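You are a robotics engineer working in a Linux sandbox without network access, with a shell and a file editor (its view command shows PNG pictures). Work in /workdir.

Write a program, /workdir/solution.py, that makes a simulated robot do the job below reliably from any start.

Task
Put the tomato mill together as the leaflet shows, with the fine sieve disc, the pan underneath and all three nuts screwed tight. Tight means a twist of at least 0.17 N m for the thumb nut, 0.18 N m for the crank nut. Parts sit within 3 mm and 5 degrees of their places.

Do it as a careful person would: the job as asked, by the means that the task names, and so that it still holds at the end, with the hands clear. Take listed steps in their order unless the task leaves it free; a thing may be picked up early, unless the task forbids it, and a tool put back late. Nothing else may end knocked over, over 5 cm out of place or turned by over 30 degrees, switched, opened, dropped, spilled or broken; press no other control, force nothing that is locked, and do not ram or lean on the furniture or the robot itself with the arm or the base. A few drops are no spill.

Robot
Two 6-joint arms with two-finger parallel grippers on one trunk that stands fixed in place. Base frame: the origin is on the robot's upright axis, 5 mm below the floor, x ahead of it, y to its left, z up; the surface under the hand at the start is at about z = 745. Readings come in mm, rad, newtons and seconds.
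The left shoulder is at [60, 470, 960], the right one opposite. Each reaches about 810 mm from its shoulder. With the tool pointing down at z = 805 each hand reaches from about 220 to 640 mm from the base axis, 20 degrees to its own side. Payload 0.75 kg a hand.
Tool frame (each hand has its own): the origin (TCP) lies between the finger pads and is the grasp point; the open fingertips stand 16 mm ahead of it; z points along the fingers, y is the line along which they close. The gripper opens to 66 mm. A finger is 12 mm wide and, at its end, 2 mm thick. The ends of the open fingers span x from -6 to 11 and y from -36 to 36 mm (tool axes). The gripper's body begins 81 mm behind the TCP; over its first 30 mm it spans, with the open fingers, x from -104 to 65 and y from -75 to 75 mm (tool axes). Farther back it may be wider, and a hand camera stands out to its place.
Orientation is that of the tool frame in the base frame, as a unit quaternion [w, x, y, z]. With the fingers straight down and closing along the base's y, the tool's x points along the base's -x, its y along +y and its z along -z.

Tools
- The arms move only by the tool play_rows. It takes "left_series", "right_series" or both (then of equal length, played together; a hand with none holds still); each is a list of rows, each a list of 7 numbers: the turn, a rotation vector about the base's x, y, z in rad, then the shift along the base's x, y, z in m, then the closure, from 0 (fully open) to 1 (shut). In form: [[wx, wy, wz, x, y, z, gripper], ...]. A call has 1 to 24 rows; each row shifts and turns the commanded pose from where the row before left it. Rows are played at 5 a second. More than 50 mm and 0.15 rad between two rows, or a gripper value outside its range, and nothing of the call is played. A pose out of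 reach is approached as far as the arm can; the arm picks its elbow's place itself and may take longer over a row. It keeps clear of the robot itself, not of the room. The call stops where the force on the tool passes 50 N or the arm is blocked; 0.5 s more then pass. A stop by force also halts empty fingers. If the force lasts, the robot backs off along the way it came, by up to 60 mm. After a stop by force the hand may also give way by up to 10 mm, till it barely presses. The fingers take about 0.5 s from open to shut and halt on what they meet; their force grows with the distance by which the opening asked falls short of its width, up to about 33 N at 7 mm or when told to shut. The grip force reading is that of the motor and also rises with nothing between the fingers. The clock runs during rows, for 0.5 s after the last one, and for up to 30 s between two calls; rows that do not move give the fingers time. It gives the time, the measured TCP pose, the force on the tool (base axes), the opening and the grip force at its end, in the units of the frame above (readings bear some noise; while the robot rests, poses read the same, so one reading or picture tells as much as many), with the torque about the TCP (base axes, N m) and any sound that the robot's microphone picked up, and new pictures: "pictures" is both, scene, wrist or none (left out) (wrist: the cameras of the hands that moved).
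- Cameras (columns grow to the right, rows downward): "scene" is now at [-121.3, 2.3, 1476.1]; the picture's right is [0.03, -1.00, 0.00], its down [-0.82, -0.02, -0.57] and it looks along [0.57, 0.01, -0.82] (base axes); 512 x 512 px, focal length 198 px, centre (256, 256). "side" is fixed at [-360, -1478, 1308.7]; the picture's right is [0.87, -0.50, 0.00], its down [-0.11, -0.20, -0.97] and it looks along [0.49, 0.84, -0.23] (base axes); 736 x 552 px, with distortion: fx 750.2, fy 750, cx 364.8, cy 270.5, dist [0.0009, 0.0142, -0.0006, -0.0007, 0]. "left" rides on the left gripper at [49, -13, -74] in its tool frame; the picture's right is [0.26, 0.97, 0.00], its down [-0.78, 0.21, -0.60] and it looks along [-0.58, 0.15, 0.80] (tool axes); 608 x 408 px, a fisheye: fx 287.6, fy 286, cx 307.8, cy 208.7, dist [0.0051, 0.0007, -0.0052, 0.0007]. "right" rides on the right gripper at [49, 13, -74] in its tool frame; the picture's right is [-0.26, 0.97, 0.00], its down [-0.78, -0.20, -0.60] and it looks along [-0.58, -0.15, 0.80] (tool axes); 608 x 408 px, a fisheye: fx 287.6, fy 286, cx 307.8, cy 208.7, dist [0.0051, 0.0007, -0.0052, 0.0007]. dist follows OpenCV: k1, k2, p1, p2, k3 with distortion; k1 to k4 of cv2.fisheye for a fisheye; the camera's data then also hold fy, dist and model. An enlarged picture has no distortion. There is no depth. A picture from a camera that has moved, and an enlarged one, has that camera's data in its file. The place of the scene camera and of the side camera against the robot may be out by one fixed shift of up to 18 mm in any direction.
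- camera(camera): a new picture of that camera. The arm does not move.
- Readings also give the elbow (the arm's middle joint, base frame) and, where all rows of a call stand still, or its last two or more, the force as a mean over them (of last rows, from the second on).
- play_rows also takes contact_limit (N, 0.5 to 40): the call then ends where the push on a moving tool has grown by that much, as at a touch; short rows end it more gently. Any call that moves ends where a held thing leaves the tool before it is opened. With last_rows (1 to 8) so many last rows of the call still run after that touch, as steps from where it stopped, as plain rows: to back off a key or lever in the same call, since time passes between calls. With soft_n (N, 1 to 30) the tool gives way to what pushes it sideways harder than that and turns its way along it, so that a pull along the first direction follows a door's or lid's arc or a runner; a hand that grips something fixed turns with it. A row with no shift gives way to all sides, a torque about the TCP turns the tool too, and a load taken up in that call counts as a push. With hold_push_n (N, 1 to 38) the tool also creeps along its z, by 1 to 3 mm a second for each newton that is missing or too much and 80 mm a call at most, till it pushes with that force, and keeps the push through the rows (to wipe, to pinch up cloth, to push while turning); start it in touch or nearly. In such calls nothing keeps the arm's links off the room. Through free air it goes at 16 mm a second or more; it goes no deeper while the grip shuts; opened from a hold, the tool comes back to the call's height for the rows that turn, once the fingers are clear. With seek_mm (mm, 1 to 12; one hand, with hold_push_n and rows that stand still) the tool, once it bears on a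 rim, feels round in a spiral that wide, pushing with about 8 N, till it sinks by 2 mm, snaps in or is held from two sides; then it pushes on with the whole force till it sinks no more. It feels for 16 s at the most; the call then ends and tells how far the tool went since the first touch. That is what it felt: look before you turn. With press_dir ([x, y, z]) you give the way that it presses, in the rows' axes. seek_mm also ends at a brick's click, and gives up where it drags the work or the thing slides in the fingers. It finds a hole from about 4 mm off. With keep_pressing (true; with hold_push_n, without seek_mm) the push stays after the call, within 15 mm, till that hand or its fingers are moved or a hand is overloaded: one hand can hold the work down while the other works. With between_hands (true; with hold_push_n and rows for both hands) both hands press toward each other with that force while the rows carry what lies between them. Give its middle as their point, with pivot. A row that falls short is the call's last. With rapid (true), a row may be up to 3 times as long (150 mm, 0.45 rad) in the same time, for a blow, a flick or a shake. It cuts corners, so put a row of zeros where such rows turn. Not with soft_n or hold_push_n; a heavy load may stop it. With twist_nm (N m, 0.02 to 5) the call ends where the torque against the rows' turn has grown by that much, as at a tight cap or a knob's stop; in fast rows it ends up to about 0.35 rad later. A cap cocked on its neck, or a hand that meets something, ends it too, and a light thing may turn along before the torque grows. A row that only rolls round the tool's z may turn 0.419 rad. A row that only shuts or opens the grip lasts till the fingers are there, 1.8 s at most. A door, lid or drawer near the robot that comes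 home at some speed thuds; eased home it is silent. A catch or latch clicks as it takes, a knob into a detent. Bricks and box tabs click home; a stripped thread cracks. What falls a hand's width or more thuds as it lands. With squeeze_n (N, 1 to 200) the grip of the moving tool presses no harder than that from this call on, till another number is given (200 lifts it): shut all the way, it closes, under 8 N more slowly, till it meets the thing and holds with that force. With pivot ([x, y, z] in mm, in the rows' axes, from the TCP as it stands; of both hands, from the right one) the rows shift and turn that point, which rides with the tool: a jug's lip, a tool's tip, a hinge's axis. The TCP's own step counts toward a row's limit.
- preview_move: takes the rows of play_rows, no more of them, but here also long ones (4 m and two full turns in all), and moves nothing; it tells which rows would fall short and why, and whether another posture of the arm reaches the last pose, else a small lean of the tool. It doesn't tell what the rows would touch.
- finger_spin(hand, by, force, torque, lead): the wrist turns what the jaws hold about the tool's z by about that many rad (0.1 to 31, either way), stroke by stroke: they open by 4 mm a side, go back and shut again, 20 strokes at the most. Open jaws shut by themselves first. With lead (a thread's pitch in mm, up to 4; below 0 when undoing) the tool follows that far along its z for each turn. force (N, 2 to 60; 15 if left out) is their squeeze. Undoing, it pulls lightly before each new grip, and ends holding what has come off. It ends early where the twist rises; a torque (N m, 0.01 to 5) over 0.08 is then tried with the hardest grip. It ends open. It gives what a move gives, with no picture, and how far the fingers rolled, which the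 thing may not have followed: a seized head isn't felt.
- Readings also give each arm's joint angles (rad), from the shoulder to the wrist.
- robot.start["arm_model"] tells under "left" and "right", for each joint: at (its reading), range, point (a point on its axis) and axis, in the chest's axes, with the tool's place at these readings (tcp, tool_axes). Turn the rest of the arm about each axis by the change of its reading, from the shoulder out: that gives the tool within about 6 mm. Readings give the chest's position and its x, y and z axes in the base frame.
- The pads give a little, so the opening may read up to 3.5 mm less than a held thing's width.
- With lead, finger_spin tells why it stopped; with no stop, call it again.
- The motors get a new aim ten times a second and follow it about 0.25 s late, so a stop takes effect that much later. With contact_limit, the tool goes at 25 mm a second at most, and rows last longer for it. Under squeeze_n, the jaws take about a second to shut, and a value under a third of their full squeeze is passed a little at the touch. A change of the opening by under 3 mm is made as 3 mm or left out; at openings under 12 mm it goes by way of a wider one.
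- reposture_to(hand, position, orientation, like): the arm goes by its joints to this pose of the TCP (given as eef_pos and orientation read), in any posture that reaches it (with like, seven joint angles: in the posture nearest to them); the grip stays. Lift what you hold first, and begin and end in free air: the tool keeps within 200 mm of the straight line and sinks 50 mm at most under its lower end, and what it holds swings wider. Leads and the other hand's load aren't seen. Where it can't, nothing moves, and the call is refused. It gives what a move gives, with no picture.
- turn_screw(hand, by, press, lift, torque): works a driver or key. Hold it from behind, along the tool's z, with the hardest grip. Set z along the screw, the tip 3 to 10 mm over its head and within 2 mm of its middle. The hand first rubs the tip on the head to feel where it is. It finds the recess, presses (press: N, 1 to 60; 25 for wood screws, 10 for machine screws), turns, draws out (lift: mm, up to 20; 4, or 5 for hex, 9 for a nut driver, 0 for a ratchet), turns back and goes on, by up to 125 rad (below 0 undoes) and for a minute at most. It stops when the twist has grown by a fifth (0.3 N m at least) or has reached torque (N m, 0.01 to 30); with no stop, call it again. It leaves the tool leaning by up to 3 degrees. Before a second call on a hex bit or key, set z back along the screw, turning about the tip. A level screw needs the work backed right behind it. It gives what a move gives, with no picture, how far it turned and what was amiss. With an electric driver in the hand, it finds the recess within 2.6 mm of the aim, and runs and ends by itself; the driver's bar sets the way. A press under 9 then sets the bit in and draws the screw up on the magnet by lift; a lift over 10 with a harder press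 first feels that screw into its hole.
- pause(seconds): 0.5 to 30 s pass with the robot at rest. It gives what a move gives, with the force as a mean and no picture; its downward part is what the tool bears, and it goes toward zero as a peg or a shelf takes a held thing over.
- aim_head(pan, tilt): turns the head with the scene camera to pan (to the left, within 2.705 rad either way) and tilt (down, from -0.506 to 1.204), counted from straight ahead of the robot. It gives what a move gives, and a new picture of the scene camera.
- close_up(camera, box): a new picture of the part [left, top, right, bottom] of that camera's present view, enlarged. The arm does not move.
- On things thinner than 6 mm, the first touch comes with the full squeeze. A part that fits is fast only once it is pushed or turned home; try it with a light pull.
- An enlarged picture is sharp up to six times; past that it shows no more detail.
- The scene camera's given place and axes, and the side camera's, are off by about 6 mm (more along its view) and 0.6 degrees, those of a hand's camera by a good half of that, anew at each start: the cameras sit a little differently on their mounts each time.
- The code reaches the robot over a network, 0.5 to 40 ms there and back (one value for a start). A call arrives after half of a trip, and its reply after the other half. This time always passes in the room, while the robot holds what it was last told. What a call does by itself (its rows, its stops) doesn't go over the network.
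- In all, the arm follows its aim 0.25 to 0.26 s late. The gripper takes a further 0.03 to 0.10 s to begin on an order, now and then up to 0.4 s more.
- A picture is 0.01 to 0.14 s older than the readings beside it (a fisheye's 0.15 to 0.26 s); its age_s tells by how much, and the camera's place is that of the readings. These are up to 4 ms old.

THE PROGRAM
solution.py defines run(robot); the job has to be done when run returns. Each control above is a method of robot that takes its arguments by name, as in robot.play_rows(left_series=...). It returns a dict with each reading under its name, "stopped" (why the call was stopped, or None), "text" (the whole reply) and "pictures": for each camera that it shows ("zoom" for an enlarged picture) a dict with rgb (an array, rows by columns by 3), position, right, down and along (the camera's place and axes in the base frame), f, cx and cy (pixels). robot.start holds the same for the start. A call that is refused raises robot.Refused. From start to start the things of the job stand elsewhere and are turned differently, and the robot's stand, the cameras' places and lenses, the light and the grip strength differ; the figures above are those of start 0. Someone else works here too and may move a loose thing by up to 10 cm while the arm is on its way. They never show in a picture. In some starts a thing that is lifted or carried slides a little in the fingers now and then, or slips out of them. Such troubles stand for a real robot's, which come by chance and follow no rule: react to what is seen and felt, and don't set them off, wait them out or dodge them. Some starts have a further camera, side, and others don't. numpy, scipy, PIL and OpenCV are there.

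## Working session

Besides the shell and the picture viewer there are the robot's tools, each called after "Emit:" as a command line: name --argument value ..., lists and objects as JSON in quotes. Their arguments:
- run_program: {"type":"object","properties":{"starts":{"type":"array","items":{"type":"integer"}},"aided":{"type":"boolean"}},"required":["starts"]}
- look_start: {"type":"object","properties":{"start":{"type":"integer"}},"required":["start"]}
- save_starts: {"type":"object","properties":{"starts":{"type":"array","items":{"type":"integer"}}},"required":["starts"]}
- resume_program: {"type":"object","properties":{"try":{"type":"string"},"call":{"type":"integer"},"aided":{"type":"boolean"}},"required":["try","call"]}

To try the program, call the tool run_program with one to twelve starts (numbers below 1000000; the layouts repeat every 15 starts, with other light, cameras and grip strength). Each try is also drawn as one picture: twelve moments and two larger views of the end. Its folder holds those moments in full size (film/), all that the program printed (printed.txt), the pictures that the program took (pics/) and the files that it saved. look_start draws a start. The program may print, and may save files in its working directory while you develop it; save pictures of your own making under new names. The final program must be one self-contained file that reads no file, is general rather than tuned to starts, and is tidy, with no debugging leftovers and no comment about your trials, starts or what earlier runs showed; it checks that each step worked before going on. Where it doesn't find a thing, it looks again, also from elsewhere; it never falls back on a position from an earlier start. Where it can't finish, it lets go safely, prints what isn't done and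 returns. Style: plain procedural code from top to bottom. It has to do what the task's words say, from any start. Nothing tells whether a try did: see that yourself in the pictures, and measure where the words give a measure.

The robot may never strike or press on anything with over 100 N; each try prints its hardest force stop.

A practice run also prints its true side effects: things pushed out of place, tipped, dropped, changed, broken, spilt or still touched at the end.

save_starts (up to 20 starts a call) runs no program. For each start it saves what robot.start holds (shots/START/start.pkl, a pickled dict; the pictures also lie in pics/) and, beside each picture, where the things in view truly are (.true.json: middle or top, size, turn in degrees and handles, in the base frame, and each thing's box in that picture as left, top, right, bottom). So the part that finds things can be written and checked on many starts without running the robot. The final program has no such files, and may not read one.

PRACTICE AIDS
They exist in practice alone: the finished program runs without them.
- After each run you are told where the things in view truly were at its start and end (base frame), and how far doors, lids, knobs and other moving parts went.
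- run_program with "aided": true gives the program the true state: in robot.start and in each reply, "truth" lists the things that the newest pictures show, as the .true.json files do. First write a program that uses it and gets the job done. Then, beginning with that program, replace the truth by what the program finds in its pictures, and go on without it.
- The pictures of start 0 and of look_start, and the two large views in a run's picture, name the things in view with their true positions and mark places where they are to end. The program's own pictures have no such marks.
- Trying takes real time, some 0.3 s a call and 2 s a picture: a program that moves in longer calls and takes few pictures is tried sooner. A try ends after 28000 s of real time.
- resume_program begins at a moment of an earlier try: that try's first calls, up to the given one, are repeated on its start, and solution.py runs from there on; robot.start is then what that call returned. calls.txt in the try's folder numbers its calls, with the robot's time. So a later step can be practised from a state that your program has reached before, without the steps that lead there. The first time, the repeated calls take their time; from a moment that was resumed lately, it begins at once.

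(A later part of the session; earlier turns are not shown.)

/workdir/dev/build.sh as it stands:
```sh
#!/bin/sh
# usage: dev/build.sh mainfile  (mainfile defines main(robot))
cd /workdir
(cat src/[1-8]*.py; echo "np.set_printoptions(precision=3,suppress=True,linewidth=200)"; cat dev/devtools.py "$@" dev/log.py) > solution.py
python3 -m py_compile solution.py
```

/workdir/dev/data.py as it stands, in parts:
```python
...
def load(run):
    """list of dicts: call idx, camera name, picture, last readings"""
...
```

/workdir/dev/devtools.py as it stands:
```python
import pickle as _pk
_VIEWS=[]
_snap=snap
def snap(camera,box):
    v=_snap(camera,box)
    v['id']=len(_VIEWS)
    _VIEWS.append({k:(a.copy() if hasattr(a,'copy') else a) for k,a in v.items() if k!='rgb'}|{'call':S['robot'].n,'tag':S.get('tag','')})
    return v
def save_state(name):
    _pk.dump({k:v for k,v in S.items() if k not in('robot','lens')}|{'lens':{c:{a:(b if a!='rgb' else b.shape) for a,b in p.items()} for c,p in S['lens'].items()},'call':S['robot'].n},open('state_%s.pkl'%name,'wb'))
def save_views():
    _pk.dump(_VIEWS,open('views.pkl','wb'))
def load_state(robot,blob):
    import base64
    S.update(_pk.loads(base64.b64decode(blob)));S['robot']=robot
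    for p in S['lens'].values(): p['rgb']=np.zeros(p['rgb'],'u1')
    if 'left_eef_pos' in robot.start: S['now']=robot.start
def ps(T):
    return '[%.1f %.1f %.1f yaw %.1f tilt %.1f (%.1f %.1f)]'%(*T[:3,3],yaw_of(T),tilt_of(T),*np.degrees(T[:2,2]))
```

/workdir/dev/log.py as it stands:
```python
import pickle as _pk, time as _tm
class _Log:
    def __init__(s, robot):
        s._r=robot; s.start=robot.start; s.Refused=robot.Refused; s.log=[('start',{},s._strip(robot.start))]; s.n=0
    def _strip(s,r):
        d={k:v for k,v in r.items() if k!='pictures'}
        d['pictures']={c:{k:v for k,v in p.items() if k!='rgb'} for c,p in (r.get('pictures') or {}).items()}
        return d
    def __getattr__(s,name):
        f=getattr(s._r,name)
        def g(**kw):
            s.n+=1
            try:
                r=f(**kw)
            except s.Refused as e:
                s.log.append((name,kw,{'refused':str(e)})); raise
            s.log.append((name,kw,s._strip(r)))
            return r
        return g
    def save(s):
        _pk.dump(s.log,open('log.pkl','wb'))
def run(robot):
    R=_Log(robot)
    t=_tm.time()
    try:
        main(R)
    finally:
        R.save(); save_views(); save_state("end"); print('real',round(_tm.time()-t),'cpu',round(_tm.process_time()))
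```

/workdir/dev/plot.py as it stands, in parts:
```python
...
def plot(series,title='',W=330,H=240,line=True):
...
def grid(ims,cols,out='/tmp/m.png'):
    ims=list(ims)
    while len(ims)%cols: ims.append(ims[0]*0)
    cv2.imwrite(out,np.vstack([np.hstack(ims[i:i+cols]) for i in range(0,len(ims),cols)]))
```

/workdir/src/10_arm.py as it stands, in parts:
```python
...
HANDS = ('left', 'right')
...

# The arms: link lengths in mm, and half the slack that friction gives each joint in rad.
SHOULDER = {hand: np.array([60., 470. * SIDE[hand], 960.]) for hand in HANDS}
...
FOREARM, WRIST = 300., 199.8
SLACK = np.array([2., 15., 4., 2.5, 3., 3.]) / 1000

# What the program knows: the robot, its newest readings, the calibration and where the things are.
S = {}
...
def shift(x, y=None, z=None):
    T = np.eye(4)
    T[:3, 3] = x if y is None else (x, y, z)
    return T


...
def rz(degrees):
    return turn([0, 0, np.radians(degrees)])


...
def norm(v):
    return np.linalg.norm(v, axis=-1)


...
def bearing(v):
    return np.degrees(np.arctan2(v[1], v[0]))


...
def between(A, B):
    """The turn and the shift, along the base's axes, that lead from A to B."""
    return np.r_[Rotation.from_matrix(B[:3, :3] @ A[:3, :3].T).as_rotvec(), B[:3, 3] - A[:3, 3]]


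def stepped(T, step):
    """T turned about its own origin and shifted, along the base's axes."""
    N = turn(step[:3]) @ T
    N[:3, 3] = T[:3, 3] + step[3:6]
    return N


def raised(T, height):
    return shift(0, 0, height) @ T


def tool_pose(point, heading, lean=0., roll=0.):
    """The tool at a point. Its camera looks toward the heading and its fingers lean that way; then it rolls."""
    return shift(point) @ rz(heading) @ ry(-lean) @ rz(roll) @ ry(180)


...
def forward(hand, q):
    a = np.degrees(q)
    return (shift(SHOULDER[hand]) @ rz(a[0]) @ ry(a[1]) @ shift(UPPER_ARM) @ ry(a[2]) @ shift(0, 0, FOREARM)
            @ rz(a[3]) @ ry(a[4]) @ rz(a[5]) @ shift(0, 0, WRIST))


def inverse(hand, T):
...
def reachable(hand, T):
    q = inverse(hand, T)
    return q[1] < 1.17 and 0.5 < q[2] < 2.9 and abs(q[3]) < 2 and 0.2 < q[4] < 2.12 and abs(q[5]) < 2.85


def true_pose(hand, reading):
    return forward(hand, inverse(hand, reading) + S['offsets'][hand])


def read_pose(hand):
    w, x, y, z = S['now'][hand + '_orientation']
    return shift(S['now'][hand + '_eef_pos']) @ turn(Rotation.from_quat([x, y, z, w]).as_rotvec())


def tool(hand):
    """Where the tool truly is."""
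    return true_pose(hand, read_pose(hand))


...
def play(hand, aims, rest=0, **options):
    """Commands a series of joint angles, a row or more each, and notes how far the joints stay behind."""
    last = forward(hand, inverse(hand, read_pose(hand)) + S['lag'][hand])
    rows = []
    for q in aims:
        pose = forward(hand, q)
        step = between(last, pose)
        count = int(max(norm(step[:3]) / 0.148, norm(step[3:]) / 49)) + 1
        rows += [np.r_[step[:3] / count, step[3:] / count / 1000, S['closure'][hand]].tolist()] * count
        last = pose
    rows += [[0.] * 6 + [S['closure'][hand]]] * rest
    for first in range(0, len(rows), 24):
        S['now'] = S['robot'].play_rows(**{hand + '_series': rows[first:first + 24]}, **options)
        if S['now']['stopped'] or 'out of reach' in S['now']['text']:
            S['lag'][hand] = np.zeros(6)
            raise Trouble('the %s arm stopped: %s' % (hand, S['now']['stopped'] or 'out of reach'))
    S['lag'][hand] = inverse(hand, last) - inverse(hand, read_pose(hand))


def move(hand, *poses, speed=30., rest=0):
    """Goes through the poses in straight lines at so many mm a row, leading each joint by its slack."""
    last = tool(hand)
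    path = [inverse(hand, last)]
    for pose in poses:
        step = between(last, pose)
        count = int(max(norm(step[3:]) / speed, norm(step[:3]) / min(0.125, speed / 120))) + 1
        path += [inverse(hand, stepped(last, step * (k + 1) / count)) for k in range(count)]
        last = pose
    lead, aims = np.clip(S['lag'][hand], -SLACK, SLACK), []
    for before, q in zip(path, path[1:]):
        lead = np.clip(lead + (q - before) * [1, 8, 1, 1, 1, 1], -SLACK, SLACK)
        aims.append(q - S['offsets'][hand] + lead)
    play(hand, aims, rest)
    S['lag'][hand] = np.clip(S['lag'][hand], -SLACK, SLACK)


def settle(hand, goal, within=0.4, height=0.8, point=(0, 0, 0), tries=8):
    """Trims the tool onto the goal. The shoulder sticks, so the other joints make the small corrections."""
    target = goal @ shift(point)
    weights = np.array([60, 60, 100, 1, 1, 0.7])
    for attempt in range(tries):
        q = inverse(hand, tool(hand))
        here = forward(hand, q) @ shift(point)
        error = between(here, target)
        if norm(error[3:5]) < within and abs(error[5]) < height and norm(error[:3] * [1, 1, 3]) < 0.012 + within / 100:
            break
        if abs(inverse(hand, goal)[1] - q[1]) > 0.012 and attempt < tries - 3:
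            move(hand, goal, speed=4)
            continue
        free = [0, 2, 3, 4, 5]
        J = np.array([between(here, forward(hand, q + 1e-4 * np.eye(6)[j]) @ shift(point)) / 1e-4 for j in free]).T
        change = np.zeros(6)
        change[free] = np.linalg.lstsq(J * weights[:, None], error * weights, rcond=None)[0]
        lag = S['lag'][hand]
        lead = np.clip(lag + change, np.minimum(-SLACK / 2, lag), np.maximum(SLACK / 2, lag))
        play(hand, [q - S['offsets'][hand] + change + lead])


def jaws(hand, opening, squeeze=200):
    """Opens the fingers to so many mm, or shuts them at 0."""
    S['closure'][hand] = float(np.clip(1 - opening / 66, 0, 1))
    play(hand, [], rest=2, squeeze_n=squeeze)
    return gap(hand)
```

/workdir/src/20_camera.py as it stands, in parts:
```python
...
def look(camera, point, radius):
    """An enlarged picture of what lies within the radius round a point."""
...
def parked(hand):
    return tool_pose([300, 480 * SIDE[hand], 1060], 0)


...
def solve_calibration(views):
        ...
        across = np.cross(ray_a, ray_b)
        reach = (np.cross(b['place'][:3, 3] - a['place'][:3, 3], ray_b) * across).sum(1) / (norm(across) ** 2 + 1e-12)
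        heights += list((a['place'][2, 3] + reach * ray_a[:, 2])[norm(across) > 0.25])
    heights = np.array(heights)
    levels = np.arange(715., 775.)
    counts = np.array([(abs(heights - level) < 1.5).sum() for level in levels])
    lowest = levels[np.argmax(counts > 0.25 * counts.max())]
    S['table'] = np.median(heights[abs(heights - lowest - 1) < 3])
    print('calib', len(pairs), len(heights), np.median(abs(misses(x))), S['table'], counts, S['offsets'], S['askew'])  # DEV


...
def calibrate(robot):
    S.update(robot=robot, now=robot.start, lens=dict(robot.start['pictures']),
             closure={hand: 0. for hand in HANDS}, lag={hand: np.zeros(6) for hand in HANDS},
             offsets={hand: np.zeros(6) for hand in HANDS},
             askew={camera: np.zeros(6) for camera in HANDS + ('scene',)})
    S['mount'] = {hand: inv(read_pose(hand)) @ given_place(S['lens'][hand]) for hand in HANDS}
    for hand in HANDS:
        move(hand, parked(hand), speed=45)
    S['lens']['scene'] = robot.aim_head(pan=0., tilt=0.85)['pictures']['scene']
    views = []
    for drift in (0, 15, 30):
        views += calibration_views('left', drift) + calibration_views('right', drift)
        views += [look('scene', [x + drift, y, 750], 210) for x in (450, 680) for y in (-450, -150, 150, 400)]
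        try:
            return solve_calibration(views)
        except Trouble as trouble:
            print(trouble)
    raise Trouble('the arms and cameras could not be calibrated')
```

Emit:
run_program --starts '[0,6,13]' --aided true

```text
start 0: the program crashed; ended at 110 s after 89 calls; force stops 0; side effects: none; picture: runs/008_start0/film.png
truly, at the start (base frame, mm): mill frame middle [499.0, 21.0, 828.0], turned -89.0 degrees; catch pan middle [554.0, 367.0, 778.0], turned -89.0 degrees; fine sieve disc middle [475.0, 216.0, 765.0], turned -89.0 degrees; paddle rotor middle [616.0, -200.0, 809.0], turned -99.0 degrees; coil spring middle [619.0, -335.0, 771.0], turned -99.0 degrees; cross bar middle [510.0, -236.0, 768.0], turned -99.0 degrees; crank middle [578.0, -290.0, 774.0], turned -99.0 degrees; thumb nut middle [460.0, -156.0, 761.0], turned -99.0 degrees; thumb nut middle [449.0, -222.0, 761.0], turned -99.0 degrees; crank nut middle [438.0, -292.0, 763.0], turned -99.0 degrees; crank board middle [542.0, -241.0, 758.0], turned -99.0 degrees
truly, at the end (base frame, mm): mill frame middle [499.0, 21.0, 828.0], turned -89.0 degrees; catch pan middle [554.0, 367.0, 778.0], turned -89.0 degrees; fine sieve disc middle [475.0, 216.0, 765.0], turned -89.0 degrees; paddle rotor middle [616.0, -200.0, 809.0], turned -99.0 degrees; coil spring middle [619.0, -335.0, 771.0], turned -99.0 degrees; cross bar middle [510.0, -236.0, 768.0], turned -99.0 degrees; crank middle [578.0, -290.0, 774.0], turned -99.0 degrees; thumb nut middle [460.0, -156.0, 761.0], turned -99.0 degrees; thumb nut middle [449.0, -222.0, 761.0], turned -99.0 degrees; crank nut middle [438.0, -292.0, 763.0], turned -99.0 degrees; crank board middle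 [542.0, -241.0, 758.0], turned -99.0 degrees; checked towel middle [517.0, -588.0, 767.0], its own corners [[489.0, -580.0, 746.0], [610.0, -531.0, 746.0], [622.0, -621.0, 746.0], [375.0, -690.0, 746.0]], 23% lying open; pan board middle [541.0, 292.0, 750.0], turned -89.0 degrees
calib 176 6208 0.4127037453586814 745.2348692117924 [  2   2   3   4   7   9   9  15  13  15   6   7   7   8  10   6   9   9  12  16  20  22  32  32  35  32  45  73 100 158 216 258 241 189 147 122 114 107 124 173 264 300 268 192 138 115  85  68  67
  87  90  91  78  68  52  43  45  56  82  76] {'left': array([ 0.007,  0.001, -0.01 , -0.039, -0.034,  0.031]), 'right': array([-0.003, -0.006,  0.001, -0.012, -0.02 ,  0.007])} {'left': array([-0.001,  0.005,  0.005, -2.111,  0.8  , -3.23 ]), 'right': array([ 0.001,  0.003,  0.002,  0.11 , -3.942, 10.276]), 'scene': array([-0.   , -0.002,  0.004,  2.702, -2.477,  5.917])}
unreach thumb nut
unreach thumb nut
unreach thumb nut
unreach crank nut
unreach crank nut
unreach crank nut
cross bar [ 0.008 -0.02  -0.002  6.869  3.391  7.361] 10 [ 0.006 -0.014  0.     0.078  0.344  1.703]
cross bar [ 0.013  0.003 -0.003  0.869  2.057  1.88 ] 10 [ 0.011  0.012 -0.002  1.169  0.168  2.214]
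real 127 cpu 34
Traceback (most recent call last):
  File "solution.py", line 442, in run
    main(R)
    ~~~~^^^
  File "solution.py", line 410, in main
    move(h,*[x for x in (A,B) if reachable(h,x)],G);e0=between(tool(h),G);settle(h,G);play(h,[],2)
    ~~~~^^^^^^^^^^^^^^^^^^^^^^^^^^^^^^^^^^^^^^^^^^^
  File "solution.py", line 180, in move
    play(hand, aims, rest)
    ~~~~^^^^^^^^^^^^^^^^^^
  File "solution.py", line 163, in play
    raise Trouble('the %s arm stopped: %s' % (hand, S['now']['stopped'] or 'out of reach'))
<run_path>.Trouble: the right arm stopped: out of reach

start 6: the program crashed; ended at 118 s after 100 calls; force stops 0; side effects: none; picture: runs/008_start6/film.png
truly, at the start (base frame, mm): mill frame middle [572.0, 63.0, 821.0], turned -85.0 degrees; catch pan middle [559.0, 423.0, 770.0], turned -86.0 degrees; fine sieve disc middle [488.0, 265.0, 757.0], turned -86.0 degrees; paddle rotor middle [624.0, -128.0, 802.0], turned -79.0 degrees; coil spring middle [674.0, -254.0, 764.0], turned -79.0 degrees; cross bar middle [536.0, -199.0, 761.0], turned -79.0 degrees; crank middle [619.0, -226.0, 767.0], turned -79.0 degrees; thumb nut middle [461.0, -142.0, 754.0], turned -79.0 degrees; thumb nut middle [474.0, -207.0, 754.0], turned -79.0 degrees; crank nut middle [489.0, -277.0, 756.0], turned -79.0 degrees; pan board middle [550.0, 346.0, 743.0], turned -86.0 degrees; coarse sieve disc middle [625.0, 274.0, 759.0], turned -86.0 degrees
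truly, at the end (base frame, mm): mill frame middle [572.0, 63.0, 821.0], turned -85.0 degrees; catch pan middle [559.0, 423.0, 770.0], turned -86.0 degrees; fine sieve disc middle [488.0, 265.0, 757.0], turned -86.0 degrees; paddle rotor middle [624.0, -128.0, 802.0], turned -79.0 degrees; coil spring middle [674.0, -254.0, 764.0], turned -79.0 degrees; cross bar middle [536.0, -199.0, 761.0], turned -79.0 degrees; crank middle [619.0, -226.0, 767.0], turned -79.0 degrees; thumb nut middle [461.0, -142.0, 754.0], turned -79.0 degrees; thumb nut middle [474.0, -207.0, 754.0], turned -79.0 degrees; crank nut middle [489.0, -277.0, 756.0], turned -79.0 degrees; crank board middle [569.0, -193.0, 751.0], turned -79.0 degrees; checked towel middle [579.0, -534.0, 760.0], its own corners [[550.0, -528.0, 739.0], [668.0, -471.0, 739.0], [685.0, -560.0, 739.0], [443.0, -644.0, 739.0]], 23% lying open; pan board middle [550.0, 346.0, 743.0], turned -86.0 degrees
calib 179 4130 0.5236656701102722 737.2624718612491 [  1   2   5   6   6   3   6  14  19  18  12  15  14  14  18  30  48  49  61  83 119 170 233 318 371 393 328 261 198 200 206 215 238 286 330 295 224 136 101  92  94  92  85  78  75  66  67  78  67
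  51  35  46  45  35  27  27  30  25  24  45] {'left': array([ 0.012, -0.002,  0.001, -0.034,  0.003,  0.001]), 'right': array([-0.002,  0.001, -0.008,  0.005,  0.016,  0.043])} {'left': array([  0.   ,   0.004,   0.004,  -2.636,  -0.294, -10.436]), 'right': array([ 0.004, -0.   ,  0.001, -1.104, -2.284, -2.484]), 'scene': array([ 0.004,  0.004, -0.008, -0.916, 10.806, -6.208])}
thumb nut [ 0.015 -0.021  0.001  4.293  5.7    8.493] 10 [ 0.005 -0.006 -0.003  0.796  0.409  1.389]
unreach thumb nut
unreach thumb nut
unreach crank nut
unreach crank nut
unreach crank nut
cross bar [ 0.006 -0.012  0.002  4.503  4.893  8.04 ] 10 [ 0.011 -0.023 -0.004 -0.908 -0.822  2.568]
cross bar [ 0.008  0.006  0.001 -4.923 -1.345 -1.423] 10 [0.014 0.002 0.004 1.44  1.45  3.477]
real 143 cpu 41
Traceback (most recent call last):
  File "solution.py", line 442, in run
    main(R)
    ~~~~^^^
  File "solution.py", line 410, in main
    move(h,*[x for x in (A,B) if reachable(h,x)],G);e0=between(tool(h),G);settle(h,G);play(h,[],2)
    ~~~~^^^^^^^^^^^^^^^^^^^^^^^^^^^^^^^^^^^^^^^^^^^
  File "solution.py", line 180, in move
    play(hand, aims, rest)
    ~~~~^^^^^^^^^^^^^^^^^^
  File "solution.py", line 163, in play
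    raise Trouble('the %s arm stopped: %s' % (hand, S['now']['stopped'] or 'out of reach'))
<run_path>.Trouble: the right arm stopped: out of reach

start 13: the program crashed; ended at 107 s after 84 calls; force stops 0; side effects: none; picture: runs/008_start13/film.png
truly, at the start (base frame, mm): mill frame middle [616.0, 108.0, 831.0], turned -89.0 degrees; catch pan middle [600.0, 460.0, 779.0], turned -92.0 degrees; fine sieve disc middle [509.0, 317.0, 766.0], turned -92.0 degrees; paddle rotor middle [606.0, -100.0, 812.0], turned -86.0 degrees; coil spring middle [640.0, -234.0, 773.0], turned -86.0 degrees; cross bar middle [508.0, -160.0, 770.0], turned -86.0 degrees; crank middle [588.0, -199.0, 776.0], turned -86.0 degrees; thumb nut middle [440.0, -91.0, 763.0], turned -86.0 degrees; thumb nut middle [444.0, -159.0, 763.0], turned -86.0 degrees; crank nut middle [449.0, -232.0, 765.0], turned -86.0 degrees; crank board middle [542.0, -158.0, 760.0], turned -86.0 degrees
truly, at the end (base frame, mm): mill frame middle [616.0, 108.0, 831.0], turned -89.0 degrees; catch pan middle [600.0, 460.0, 779.0], turned -92.0 degrees; fine sieve disc middle [509.0, 317.0, 766.0], turned -92.0 degrees; paddle rotor middle [606.0, -100.0, 812.0], turned -86.0 degrees; coil spring middle [640.0, -234.0, 773.0], turned -86.0 degrees; cross bar middle [508.0, -160.0, 770.0], turned -86.0 degrees; crank middle [588.0, -199.0, 776.0], turned -86.0 degrees; thumb nut middle [440.0, -91.0, 763.0], turned -86.0 degrees; thumb nut middle [468.0, -178.0, 763.0], turned -86.0 degrees; crank nut middle [449.0, -232.0, 765.0], turned -86.0 degrees; crank board middle [542.0, -158.0, 760.0], turned -86.0 degrees; checked towel middle [520.0, -490.0, 769.0], its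 own corners [[492.0, -482.0, 748.0], [615.0, -438.0, 748.0], [622.0, -528.0, 748.0], [373.0, -586.0, 748.0]], 23% lying open; pan board middle [582.0, 387.0, 752.0], turned -92.0 degrees
calib 147 3512 0.6271802657898631 745.3463179381833 [  3   4   3   2   2   4   5   3   2   1   1   3   5   7   5   3   3   8  14  17  17  15  15  15  16  15  24  47  68  99 134 188 225 219 189 156 131 122 111 124 154 184 209 179 146 102  78  59  48
  49  51  60  60  52  45  44  41  41  37  38] {'left': array([-0.019, -0.005,  0.004,  0.06 , -0.005, -0.014]), 'right': array([ 0.001, -0.001, -0.001,  0.007, -0.009, -0.025])} {'left': array([-0.   , -0.001, -0.   , -2.645, -0.758, -2.277]), 'right': array([ 0.002, -0.001, -0.001, -0.289,  2.279, -1.961]), 'scene': array([  0.003,   0.006,  -0.006, -18.427,  -0.475,  17.122])}
thumb nut [ 0.009 -0.017 -0.003  5.906  3.335  7.133] 10 [ 0.009 -0.012 -0.003 -0.457  0.111  2.016]
thumb nut [ 0.019 -0.002  0.     1.257  3.043  2.807] 5 [ 0.006  0.011  0.002 -0.362 -0.121  0.43 ]
real 123 cpu 30
Traceback (most recent call last):
  File "solution.py", line 442, in run
    main(R)
    ~~~~^^^
  File "solution.py", line 410, in main
    move(h,*[x for x in (A,B) if reachable(h,x)],G);e0=between(tool(h),G);settle(h,G);play(h,[],2)
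    ~~~~^^^^^^^^^^^^^^^^^^^^^^^^^^^^^^^^^^^^^^^^^^^
  File "solution.py", line 180, in move
    play(hand, aims, rest)
    ~~~~^^^^^^^^^^^^^^^^^^
  File "solution.py", line 163, in play
    raise Trouble('the %s arm stopped: %s' % (hand, S['now']['stopped'] or 'out of reach'))
<run_path>.Trouble: the right arm stopped: out of reach
```

```bash
cd /workdir
cat > dev/fric.py <<'E'
import sys,pickle,re
exec(open('src/10_arm.py').read())
np.set_printoptions(precision=2,suppress=True,linewidth=170)
sys.path.insert(0,'dev');from plot import *
def pose(r,h): S['now']=r;return read_pose(h)
def seq(run,h):
    L=pickle.load(open(run+'/log.pkl','rb'));T=pose(L[0][2],h);out=[];prev=inverse(h,T)
    for n,kw,r in L[1:]:
        if n=='play_rows' and h+'_series' in kw:
            if r['stopped'] or 'out of reach' in r['text']: print(run,[l for l in r['text'].split('\n') if 'reach' in l]);break
            qs=[inverse(h,T)]
            for row in kw[h+'_series']:
                T=stepped(T,np.array(row[:6])*[1,1,1,1000,1000,1000]);qs.append(inverse(h,T))
            qs=np.array(qs);st=np.zeros(6)
            for d in np.diff(qs,axis=0): st=np.clip(st+d/0.02,-1,1)
            ok=(abs(st)==1)&(np.ptp(qs,axis=0)>0.05)
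            if ok.any(): out.append((T,inverse(h,pose(r,h)),st,ok))
    return out,prev
sets=[(r,h) for r in('runs/008_start0','runs/008_start6','runs/008_start13') for h in HANDS]+[('runs/007_start1','right'),('runs/007_start2','right')]
def grav(h,q):
    T=forward(h,q);u=np.array([np.cos(q[0]),np.sin(q[0]),0]);t=T[:3,2]@u
    e=59.55*np.cos(q[1])+300*np.sin(q[1]);f=300*np.sin(q[1]+q[2])
    return np.array([0,(2.2*e+1.3*f+0.9*90*t)/100,(1.3*f+0.9*90*t)/100,np.sin(q[3])*np.sin(q[4])*np.sin(q[1]+q[2]),t,0])
D=[seq(*s) for s in sets]
def res(x,full=False):
    o=[]
    for k,((run,h),(d,q0)) in enumerate(zip(sets,D)):
        off=x[18+6*k:24+6*k]/1000;A=forward(h,q0);B=forward(h,q0+off)
        for T,q,st,ok in d:
            C=T.copy();C[:3,:3]=T[:3,:3]@A[:3,:3].T@B[:3,:3];C[:3,3]+=B[:3,3]-A[:3,3]
            g=grav(h,q);e=(q-inverse(h,C))*1000
            o.append([(e-x[:6]*g+(x[6:12]+x[12:18]*abs(g))*st)*ok*(q[4]>0.5),e,g,st,ok*(q[4]>0.5)])
    o=np.array(o)
    return o if full else np.r_[o[:,0].ravel(),x*0.1]
s=least_squares(res,np.zeros(18+6*len(sets)),loss='soft_l1',f_scale=3,max_nfev=8)
print(s.x.reshape(-1,6));print([grav(h,q0)[1].round(1) for (r,h),(d,q0) in zip(sets,D)])
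o=res(s.x,True);print([o[o[:,4,j]>0,0,j].std().round(1) for j in range(6)])
grid([plot([(o[m,2,j] if j not in(0,5) else np.nonzero(m)[0],o[m,1,j]) for sg in(1,-1) for m in[(o[:,4,j]>0)&(o[:,3,j]==sg)]],f'j{j} q-cmd vs g',line=False) for j in range(6)],3)
E
python3 dev/fric.py
```

```text
runs/008_start0 ['right hand out of reach, approached as far as the arm can: row 5 (row 5: joint 4, 6 at its end (1 is at the shoulder); short by 5.0 mm and 0.07 rad)']
runs/008_start6 ['right hand out of reach, approached as far as the arm can: row 6 (row 6: joint 4, 6 at its end (1 is at the shoulder); short by 11.0 mm and 0.105 rad)']
runs/008_start13 ['right hand out of reach, approached as far as the arm can: row 5 (row 5: joint 6 at its end (1 is at the shoulder); short by 9.0 mm and 0.122 rad)']
[[  0.     2.21   2.38   2.29   3.3   -0.  ]
 [  1.38   3.16  -1.51   3.18   5.29   3.15]
 [ -0.     1.43   2.3   -1.37  -1.04  -0.  ]
 [  0.86 -12.78 -11.67  -1.42   1.02   0.43]
 [  0.74 -10.73  -6.77   0.9   -2.29   2.97]
 [  1.74  -7.67 -28.03  -3.39  11.26  -3.42]
 [  1.45  -7.18  -6.14  -0.64  -3.51   2.38]
 [ -0.02 -15.14  -9.93   1.61   1.44  -1.21]
 [ -0.76 -12.26 -11.31   2.3    3.57   1.79]
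 [  2.8  -10.39   0.11  -1.31  -9.2    4.68]
 [  3.56 -10.07  -2.51   0.15  -5.69   6.41]]
[np.float64(7.8), np.float64(6.0), np.float64(6.7), np.float64(5.4), np.float64(7.0), np.float64(5.9), np.float64(6.1), np.float64(6.1)]
[np.float64(3.3), np.float64(3.8), np.float64(5.8), np.float64(4.1), np.float64(6.2), np.float64(5.3)]
```

View /tmp/m.png

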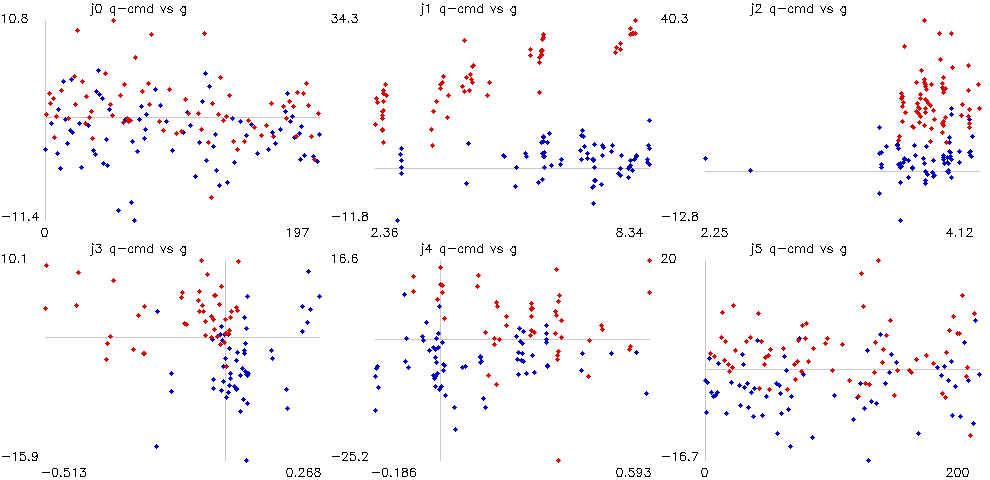

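```bash
cd /workdir; cat > dev/trace.py <<'E'
import sys,pickle
exec(open('src/10_arm.py').read())
np.set_printoptions(precision=1,suppress=True,linewidth=200,floatmode='fixed')
run,h,a,b=sys.argv[1],sys.argv[2],int(sys.argv[3]),int(sys.argv[4])
L=pickle.load(open(run+'/log.pkl','rb'))
def pose(r): S['now']=r;return read_pose(h)
P=pose(L[0][2])
for i,(n,kw,r) in enumerate(L):
    if h+'_eef_pos' not in r: continue
    T=pose(r)
    if a<=i<=b and (h+'_series' in kw or n!='play_rows'):
        C=P
        for row in kw.get(h+'_series',[]): C=stepped(C,np.array(row[:6])*[1,1,1,1000,1000,1000])
        print(i,len(kw.get(h+'_series',[])),'dc',np.round((inverse(h,C)-inverse(h,P))*1000).astype(int),'dq',np.round((inverse(h,T)-inverse(h,P))*1000).astype(int),T[:3,3],'F',r[h+'_ft_force'],r[h+'_wrist_torque'][2],r[h+'_finger_gap'],r['stopped'] or '')
    P=T
E
python3 dev/trace.py runs/008_start6 right 66 99
```

```text
67 21 dc [  596   887   -10   -17 -1376    -3] dq [  589   878     5    -3 -1378   -18] [ 469.3 -212.3  797.2] F [2.0, 1.5, 4.1] 0.01 66.0 
68 1 dc [  5   0 -28  -2  25   7] dq [  4   6 -18   3  17   5] [ 470.7 -208.7  797.9] F [-8.1, -6.0, 1.9] -0.01 66.0 
69 3 dc [  0 -30  25   1 -30  -1] dq [  2 -11  17  14 -29 -16] [ 469.8 -207.6  801.0] F [9.5, 5.5, -5.7] 0.01 66.0 
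70 1 dc [ -2   0 -18 -21  17  20] dq [-1  0 -4  0 13 -7] [ 469.6 -208.3  801.0] F [-1.5, -0.1, -7.6] 0.04 66.0 
71 1 dc [  0  -1 -13 -19   4  25] dq [  1   0 -14 -53   5  67] [ 474.4 -207.2  804.6] F [-1.7, -1.8, -6.7] -0.03 66.0 
72 1 dc [ -1   0   0  31  -1 -39] dq [ -1  -2  -1  43   1 -52] [ 474.1 -206.0  805.7] F [-0.1, 0.3, -7.4] 0.05 66.0 
73 1 dc [  1   0   8 -10 -12  11] dq [  1   0   1  -6 -13   6] [ 475.7 -204.9  806.7] F [7.9, 5.3, -5.4] 0.0 66.0 
74 1 dc [-1  0  6 -4  7  6] dq [  0   0  -1 -25  13  32] [ 475.0 -206.8  805.8] F [5.1, 3.7, -5.9] -0.01 66.0 
75 1 dc [  0   0   8  19  -6 -24] dq [  0  -1  10  24  -9 -35] [ 472.7 -207.0  804.3] F [9.0, 5.9, -5.1] -0.01 66.0 
76 2 dc [0 0 0 0 0 0] dq [ 0  0 -2 -1  4  3] [ 472.8 -207.0  804.3] F [7.8, 5.1, -5.1] -0.04 66.0 
78 5 dc [ -50  151 -265  -11  136   16] dq [ -52  128 -240    1  118    1] [ 531.3 -203.4  801.5] F [-9.3, -5.2, 2.2] -0.06 66.0 
79 1 dc [  4   0 -31  -4  28   5] dq [  0   3 -40  -9  38  12] [ 538.2 -200.0  809.3] F [-8.4, -5.7, 1.1] -0.03 66.0 
80 1 dc [ 4  0  3  5 -2 -7] dq [ 5  2 -3 -1  3  0] [ 537.1 -197.4  809.1] F [-7.4, -4.9, 3.3] 0.01 66.0 
81 1 dc [-3  0  2  6  2 -7] dq [0 0 0 0 0 0] [ 537.1 -197.5  809.0] F [-4.5, -2.9, 3.5] 0.0 66.0 
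82 1 dc [-3  0  2  6  3 -7] dq [ 1  1  0  8  4 -5] [ 535.8 -197.2  807.8] F [-7.6, -4.8, 2.0] 0.04 66.0 
83 1 dc [-2  0 -3 -2  4 -2] dq [-2  0  1  0  0 -5] [ 536.0 -198.1  807.6] F [-8.8, -4.7, 2.3] 0.06 66.0 
84 1 dc [ 0  0 -4 -1  3  7] dq [-1  0 -5  1  5 -1] [ 536.9 -197.9  808.7] F [-8.6, -5.2, 2.0] -0.04 66.0 
85 1 dc [ 0  0  3 -3 -3 10] dq [ 0  1 -1 -1  1 11] [ 536.9 -197.9  808.2] F [-7.1, -4.8, 2.9] -0.01 66.0 
86 1 dc [ 0  0  0 -2  1 -6] dq [ 0  3 -1  0 -1 -9] [ 537.0 -197.7  807.0] F [-10.7, -5.2, 1.5] 0.04 66.0 
87 2 dc [0 0 0 0 0 0] dq [ -1   0  -1   9   2 -11] [ 536.8 -197.7  806.9] F [-8.8, -4.1, 1.7] 0.07 66.0 
89 7 dc [  268   -88   419 -1866   153  2408] dq [  264   -91   407 -1863   157  2400] [ 467.2 -202.2  808.1] F [3.5, 1.6, 2.6] 0.11 66.0 
90 1 dc [  8   0  19 -29  15  41] dq [ 10   3  18 -33  18  44] [ 462.6 -202.9  805.7] F [3.0, 1.7, 4.0] 0.11 66.0 
91 1 dc [-1  0  1  1  2  3] dq [ 1  1 -2  9  2 -4] [ 462.6 -203.1  805.6] F [1.2, 1.0, 1.8] 0.1 66.0 
92 1 dc [-1  0  2 -8  1  7] dq [-1 -1  4 -1  0 -1] [ 461.9 -204.1  805.1] F [2.3, 3.1, 1.4] -0.06 66.0 
93 1 dc [-1  0 -2 -6 -1  6] dq [ 0  0  1 -5  1  7] [ 462.0 -204.1  805.3] F [-0.1, 0.2, 3.3] 0.09 66.0 
94 1 dc [-1  0 -4 -1 -3 -2] dq [ 0  0 -1 -2  1  0] [ 462.7 -203.9  805.9] F [-0.4, -1.3, 2.3] -0.03 66.0 
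95 1 dc [ 0  0 -1  1 -4 -2] dq [0 0 0 1 1 1] [ 462.6 -204.0  805.9] F [-2.2, -3.1, 2.0] -0.02 66.0 
96 1 dc [-1  0 -1 -1 -5 -4] dq [  0   0   2 -13  -4   6] [ 462.3 -203.0  805.6] F [-2.7, -2.1, 3.0] -0.15 66.0 
97 1 dc [ 0  0 -2 15  0 -9] dq [ -3   0  -1  25 -11 -28] [ 461.3 -204.5  803.5] F [-2.7, -2.7, 0.2] 0.08 66.0 
98 2 dc [0 0 0 0 0 0] dq [1 0 1 4 3 1] [ 460.8 -205.1  803.2] F [-2.5, -2.8, 1.4] 0.15 66.0 
```

```bash
cd /workdir; python3 - <<'E'
s=open('src/10_arm.py').read()
s=s.replace('''# The arms: link lengths in mm, and half the slack that friction gives each joint in rad.''','''# The arms, in mm.''')
s=s.replace('''SLACK = np.array([2., 15., 4., 2.5, 3., 3.]) / 1000
''','')
s=s.replace("0.2 < q[4] < 2.12","0.35 < q[4] < 2.12")
s=s.replace('''def true_pose(''','''def slack(q):
    """How far the command leads each joint while it turns backward and forward, from weight and friction."""
    load = 1.3 * np.cos(q[1]) + 6.6 * np.sin(q[1]) + 3.9 * np.sin(q[1] + q[2])
    return np.array([[-1.5, -3 - 3.7 * load, -16, -3, -4, -3], [1.5, -2, -3, 3, 4, 3]]) / 1000


def true_pose(''')
a=s.index('def move(');b=s.index('def jaws(')
s=s[:a]+'''def move(hand, *poses, speed=30., rest=0):
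    """Goes through the poses in straight lines at so many mm a row, leading each joint by its slack."""
    last = tool(hand)
    path = [inverse(hand, last)]
    for pose in poses:
        step = between(last, pose)
        count = int(max(norm(step[3:]) / speed, norm(step[:3]) / min(0.125, speed / 120))) + 1
        shares = list(np.arange(1, count + 1) / count)
        if norm(step[3:]) / count > 10:
            shares[-1:] = [1 - 0.4 / count, 1 - 0.1 / count, 1]
        path += [inverse(hand, stepped(last, step * share)) for share in shares]
        last = pose
    lead, aims = S['lag'][hand], []
    for before, q in zip(path, path[1:]):
        lead = np.clip(lead + (q - before) * [1, 6, 2, 1, 1, 1], *slack(q))
        aims.append(q - S['offsets'][hand] + lead)
    play(hand, aims, rest)
    S['lag'][hand] += 0.6 * (np.clip(S['lag'][hand], *slack(path[-1])) - S['lag'][hand])


def settle(hand, goal, within=0.7, height=1.2, tilt=0.8, point=(0, 0, 0), tries=7):
    """Trims the tool onto the goal. The shoulder sticks, so the other joints make the small corrections."""
    target = goal @ shift(point)
    weights = 1 / np.r_[np.radians([tilt, tilt, tilt / 2]), within, within, height]
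    free = [0, 2, 3, 4, 5]
    for attempt in range(tries):
        q = inverse(hand, tool(hand))
        here = forward(hand, q) @ shift(point)
        error = between(here, target) * weights
        if max(norm(error[:3]), norm(error[3:5]), abs(error[5])) < 1:
            break
        J = np.array([between(here, forward(hand, q + 1e-4 * np.eye(6)[j]) @ shift(point)) * weights / 1e-4
                      for j in free]).T
        change = np.zeros(6)
        change[free] = np.linalg.lstsq(J, error, rcond=None)[0]
        if norm(error - J @ change[free]) > 0.8 and attempt < tries - 2:
            move(hand, goal, speed=3)
            continue
        lag = S['lag'][hand]
        back, ahead = slack(q)
        lead = np.clip(lag + change / 2, np.minimum(back, lag), np.maximum(ahead, lag))
        play(hand, [q - S['offsets'][hand] + 0.8 * change + lead])


'''+s[b:]
open('src/10_arm.py','w').write(s)
s=open('src/20_camera.py').read()
s=s.replace("lag={hand: np.zeros(6) for hand in HANDS},\n             offsets","offsets")
s=s.replace("    S['mount'] =","    S['lag'] = {hand: slack(inverse(hand, read_pose(hand))).mean(0) for hand in HANDS}\n    S['mount'] =")
s=s.replace(", counts, S['offsets']",", S['offsets']")
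open('src/20_camera.py','w').write(s)
s=open('src/10_arm.py').read()
s=s.replace("S['lag'][hand] = np.zeros(6)","S['lag'][hand] = slack(inverse(hand, read_pose(hand))).mean(0)")
open('src/10_arm.py','w').write(s)
E
cat > dev/e5.py <<'E'
def main(robot):
    calibrate(robot)
    save_state('calib')
    T={t['name']:t for t in robot.camera(camera='scene')['truth']}
    for t in robot.start['truth']: T.setdefault(t['name'],t)
    for n in T:
        S['tag']='scene '+n; look('scene',T[n]['centre'],100)
    for h,names in(('right',['thumb nut','crank nut','cross bar','crank','coil spring','paddle rotor']),('left',['catch pan','fine sieve disc','mill frame'])):
        for n in names:
            if n not in T: continue
            c=np.array(T[n]['centre']);b=bearing(c-SHOULDER[h]);S['tag']=n
            for roll,back in((0,0),(-50,60),(50,60)):
                p=np.r_[c[:2]-back*rz(b+roll)[:2,0],T[n]['foot_top_z'][1]+45]
                if n in('crank','coil spring'): p[2]+=25
                if n=='fine sieve disc': p[2]+=70
                for lean in range(0,70,3):
                    G=tool_pose(p,b,lean,roll)
                    if reachable(h,G): break
                else: print('unreach',n);continue
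                n0=robot.n
                A=tool(h).copy();A[2,3]=max(A[2,3],G[2,3]);B=G.copy();B[2,3]=A[2,3]
                move(h,*[x for x in (A,B) if reachable(h,x)],G);e0=between(tool(h),G);settle(h,G);play(h,[],2)
                print(n,lean,e0,robot.n-n0,between(tool(h),G))
                look(h,c,max(T[n]['size'])*0.62+8)
        move(h,raised(tool(h)@shift(0,0,-60),20),parked(h))
    move('right',tool_pose([300,-150,900],40))
    for o in (66,40,24,10,0):
        S['tag']='fingers';print(o,jaws('right',o));play('right',[],2);look('right',tool('right')[:3,3],70)
E
dev/build.sh dev/e5.py
```

```text
(no output)
```

Emit:
run_program --starts '[0,5]' --aided true

```text
start 0: the program ran to its end; ended at 281 s after 233 calls; force stops 0; side effects: none; picture: runs/009_start0/film.png
truly, at the start (base frame, mm): mill frame middle [499.0, 21.0, 828.0], turned -89.0 degrees; catch pan middle [554.0, 367.0, 778.0], turned -89.0 degrees; fine sieve disc middle [475.0, 216.0, 765.0], turned -89.0 degrees; paddle rotor middle [616.0, -200.0, 809.0], turned -99.0 degrees; coil spring middle [619.0, -335.0, 771.0], turned -99.0 degrees; cross bar middle [510.0, -236.0, 768.0], turned -99.0 degrees; crank middle [578.0, -290.0, 774.0], turned -99.0 degrees; thumb nut middle [460.0, -156.0, 761.0], turned -99.0 degrees; thumb nut middle [449.0, -222.0, 761.0], turned -99.0 degrees; crank nut middle [438.0, -292.0, 763.0], turned -99.0 degrees; crank board middle [542.0, -241.0, 758.0], turned -99.0 degrees
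truly, at the end (base frame, mm): mill frame middle [499.0, 21.0, 828.0], turned -89.0 degrees; catch pan middle [554.0, 367.0, 778.0], turned -89.0 degrees; fine sieve disc middle [475.0, 216.0, 765.0], turned -89.0 degrees; paddle rotor middle [616.0, -200.0, 809.0], turned -99.0 degrees; coil spring middle [619.0, -335.0, 771.0], turned -99.0 degrees; cross bar middle [510.0, -236.0, 768.0], turned -99.0 degrees; crank middle [578.0, -290.0, 774.0], turned -99.0 degrees; thumb nut middle [460.0, -156.0, 761.0], turned -99.0 degrees; thumb nut middle [449.0, -222.0, 761.0], turned -99.0 degrees; crank nut middle [438.0, -292.0, 763.0], turned -99.0 degrees; crank board middle [542.0, -241.0, 758.0], turned -99.0 degrees; pan board middle [541.0, 292.0, 750.0], turned -89.0 degrees
0.006  0.111 -0.292  0.117] 2 [-0.004  0.002 -0.006  0.111 -0.292  0.117]
crank nut 0 [-0.001  0.002 -0.004 -0.534 -0.418  0.184] 2 [-0.001  0.002 -0.004 -0.534 -0.418  0.184]
crank nut 0 [ 0.001 -0.    -0.    -0.323  1.096  0.495] 4 [ 0.002 -0.002 -0.001 -0.029 -0.116  0.101]
cross bar 0 [-0.001 -0.005  0.003  1.021  0.856  0.734] 3 [-0.001 -0.005  0.003  0.314 -0.246  0.729]
cross bar 0 [ 0.001  0.006  0.002 -0.148 -0.384 -0.651] 2 [ 0.001  0.006  0.002 -0.148 -0.384 -0.651]
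cross bar 0 [-0.002 -0.005  0.007 -0.301 -0.472 -0.202] 5 [-0.003 -0.001 -0.    -0.398 -0.183  0.48 ]
crank 0 [ 0.005 -0.004  0.002  1.484  1.13   2.05 ] 6 [ 0.002 -0.011 -0.002  0.583 -0.052 -0.124]
crank 0 [ 0.001  0.004 -0.    -2.097 -0.502 -1.816] 3 [ 0.003  0.003  0.002 -0.099  0.174  0.795]
crank 0 [ 0.001 -0.002  0.002  0.398 -0.455  1.319] 4 [ 0.001 -0.002  0.002  0.301 -0.15   0.719]
coil spring 0 [-0.     0.001  0.001  1.222 -1.605  3.496] 6 [ 0.001 -0.009  0.001  0.037 -0.076 -0.868]
coil spring 0 [ 0.005 -0.004 -0.001  0.25   1.067  2.689] 9 [ 0.004 -0.007 -0.001  1.35  -0.036  1.511]
coil spring 0 [ 0.002  0.002  0.006 -0.351  1.545  1.265] 5 [ 0.001 -0.001 -0.001 -0.258 -0.662 -0.723]
paddle rotor 12 [ 0.007 -0.005  0.004 -0.156  0.979  1.633] 3 [ 0.003 -0.006 -0.003  0.442 -0.322  0.541]
paddle rotor 0 [ 0.001 -0.002  0.001 -0.32   0.323  1.772] 3 [ 0.001 -0.002  0.002  0.186 -0.283 -0.628]
paddle rotor 0 [ 0.003 -0.002  0.003  0.156 -0.827  1.467] 3 [ 0.003 -0.002 -0.001 -0.237 -0.019  0.366]
catch pan 0 [-0.002  0.008  0.001 -1.179 -0.437  0.393] 6 [-0.001 -0.006  0.002 -0.563  0.015 -0.824]
catch pan 0 [-0.002 -0.002 -0.004 -0.766 -0.51   0.227] 3 [ 0.    -0.001  0.005 -0.681 -0.021  0.2  ]
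catch pan 0 [ 0.001  0.008 -0.     0.117  0.122  1.647] 5 [-0.003 -0.003 -0.    -0.415  0.499 -1.062]
fine sieve disc 0 [-0.003 -0.003 -0.005 -1.352  0.02   0.989] 5 [-0.001 -0.001  0.005  0.338 -0.372  0.359]
fine sieve disc 0 [ 0.002  0.001  0.002 -0.114  1.447 -0.647] 4 [ 0.003  0.003  0.003 -0.355 -0.086  0.037]
fine sieve disc 0 [-0.002  0.     0.004 -1.298 -0.9    0.707] 3 [-0.004 -0.     0.006  0.153  0.129  0.529]
mill frame 18 [-0.008 -0.009  0.001  0.069 -0.969  3.731] 6 [-0.004 -0.006 -0.001  0.226  0.504 -0.095]
mill frame 9 [-0.002  0.001  0.002  1.188  2.211 -0.618] 9 [-0.002 -0.004  0.002  0.435 -0.696 -0.716]
mill frame 9 [-0.003 -0.001  0.001  1.268 -2.161  2.374] 6 [ 0.008  0.001 -0.004 -0.124  0.391  0.17 ]
66 66.1
40 40.0
24 24.1
10 10.1
0 0.0
real 239 cpu 30

start 5: the program ran to its end; ended at 272 s after 224 calls; force stops 0; side effects: none; picture: runs/009_start5/film.png
truly, at the start (base frame, mm): mill frame middle [523.0, -68.0, 823.0], turned -98.0 degrees; catch pan middle [605.0, 281.0, 770.0], turned -99.0 degrees; fine sieve disc middle [496.0, 143.0, 756.0], turned -99.0 degrees; paddle rotor middle [564.0, -278.0, 804.0], turned -101.0 degrees; coil spring middle [563.0, -419.0, 765.0], turned -101.0 degrees; cross bar middle [452.0, -312.0, 761.0], turned -101.0 degrees; crank middle [521.0, -370.0, 767.0], turned -101.0 degrees; thumb nut middle [403.0, -227.0, 754.0], turned -101.0 degrees; thumb nut middle [390.0, -295.0, 754.0], turned -101.0 degrees; crank nut middle [376.0, -368.0, 756.0], turned -101.0 degrees; crank board middle [486.0, -318.0, 751.0], turned -101.0 degrees; checked towel middle [416.0, -657.0, 759.0], its own corners [[389.0, -645.0, 738.0], [517.0, -616.0, 738.0], [513.0, -706.0,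 738.0], [259.0, -735.0, 738.0]], 23% lying open
truly, at the end (base frame, mm): mill frame middle [523.0, -68.0, 823.0], turned -98.0 degrees; catch pan middle [605.0, 281.0, 770.0], turned -99.0 degrees; fine sieve disc middle [496.0, 143.0, 756.0], turned -99.0 degrees; paddle rotor middle [564.0, -278.0, 804.0], turned -101.0 degrees; coil spring middle [563.0, -419.0, 765.0], turned -101.0 degrees; cross bar middle [452.0, -312.0, 761.0], turned -101.0 degrees; crank middle [521.0, -370.0, 767.0], turned -101.0 degrees; thumb nut middle [403.0, -227.0, 754.0], turned -101.0 degrees; thumb nut middle [390.0, -295.0, 754.0], turned -101.0 degrees; crank nut middle [376.0, -368.0, 756.0], turned -101.0 degrees; crank board middle [486.0, -318.0, 751.0], turned -101.0 degrees
.002  0.001 -1.448 -1.375 -0.138] 4 [ 0.     0.003  0.004 -0.112  0.11  -0.282]
crank nut 0 [-0.003  0.004  0.003 -0.32  -0.598 -0.234] 2 [-0.003  0.004  0.003 -0.325 -0.494 -0.235]
crank nut 0 [ 0.002  0.001  0.001 -0.211  0.59  -1.378] 3 [ 0.001  0.001  0.    -0.279  0.244 -0.073]
cross bar 0 [ 0.001 -0.008  0.003  1.995 -0.366  2.351] 5 [ 0.007 -0.006 -0.003 -0.092  0.42   0.14 ]
cross bar 0 [-0.007 -0.001  0.001 -0.924 -0.534 -0.688] 5 [-0.001  0.005 -0.     0.506 -0.167  0.478]
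cross bar 0 [0.003 0.    0.004 1.735 0.211 0.047] 4 [ 0.002  0.002 -0.003 -0.335 -0.459  0.351]
crank 0 [ 0.001 -0.006 -0.002  2.215 -0.462  2.404] 3 [ 0.001 -0.004  0.001  0.171  0.314  0.79 ]
crank 0 [-0.     0.    -0.003 -1.508  0.042 -1.216] 3 [-0.     0.    -0.001 -0.098  0.066 -0.535]
crank 0 [-0.002 -0.     0.005  0.282  0.622  0.49 ] 2 [-0.002 -0.     0.005  0.282  0.622  0.49 ]
coil spring 0 [ 0.002 -0.008 -0.003  1.551 -0.002  2.951] 3 [ 0.    -0.006 -0.002 -0.269 -0.025  0.557]
coil spring 0 [ 0.002  0.005  0.001 -0.797  0.099 -1.513] 4 [-0.     0.006  0.001 -0.364  0.121  0.079]
coil spring 0 [-0.002 -0.001  0.005  0.499  0.989  0.116] 7 [-0.003  0.001 -0.002 -0.375  0.029  0.206]
paddle rotor 0 [ 0.004 -0.002 -0.003  0.645  1.557  1.634] 3 [0.003 0.    0.006 0.067 0.294 0.108]
paddle rotor 0 [ 0.     0.005  0.    -0.882 -1.324 -2.107] 4 [ 0.     0.004  0.002  0.387  0.256 -0.232]
paddle rotor 0 [-0.001 -0.003  0.004  1.594  0.286  2.115] 3 [-0.    -0.003  0.003  0.574  0.053  0.129]
catch pan 0 [ 0.    -0.002 -0.003  1.309 -1.546  2.609] 4 [ 0.    -0.002  0.002  0.333  0.24   0.418]
catch pan 0 [ 0.003  0.004 -0.001 -1.107  0.706 -2.489] 3 [ 0.003  0.004  0.003  0.535  0.34  -0.301]
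catch pan 0 [-0.005  0.003 -0.002 -0.517 -0.106 -0.409] 2 [-0.005  0.003 -0.002 -0.517 -0.106 -0.409]
fine sieve disc 0 [-0.001 -0.002 -0.008  0.528 -0.09   0.754] 6 [-0.003 -0.002 -0.004 -0.103  0.11  -0.27 ]
fine sieve disc 0 [ 0.002 -0.001  0.004  0.076  0.581 -0.843] 2 [ 0.004 -0.002  0.004  0.091  0.574 -0.919]
fine sieve disc 0 [-0.006 -0.001  0.005 -0.428 -0.817  1.055] 4 [-0.001 -0.002 -0.005  0.079  0.384  0.519]
mill frame 42 [ 0.001  0.001  0.002 -0.245  1.869  2.185] 5 [-0.001 -0.003 -0.001  0.545  0.142  0.955]
mill frame 30 [  0.009   0.005   0.003  -0.163   0.251 -10.425] 6 [-0.003  0.     0.001 -0.166  0.094 -0.838]
mill frame 30 [-0.014 -0.007 -0.001 -0.72  -0.361  9.217] 8 [-0.006 -0.005  0.    -0.076 -0.139 -1.321]
66 65.9
40 40.0
24 24.0
10 9.9
0 0.0
real 230 cpu 29
```

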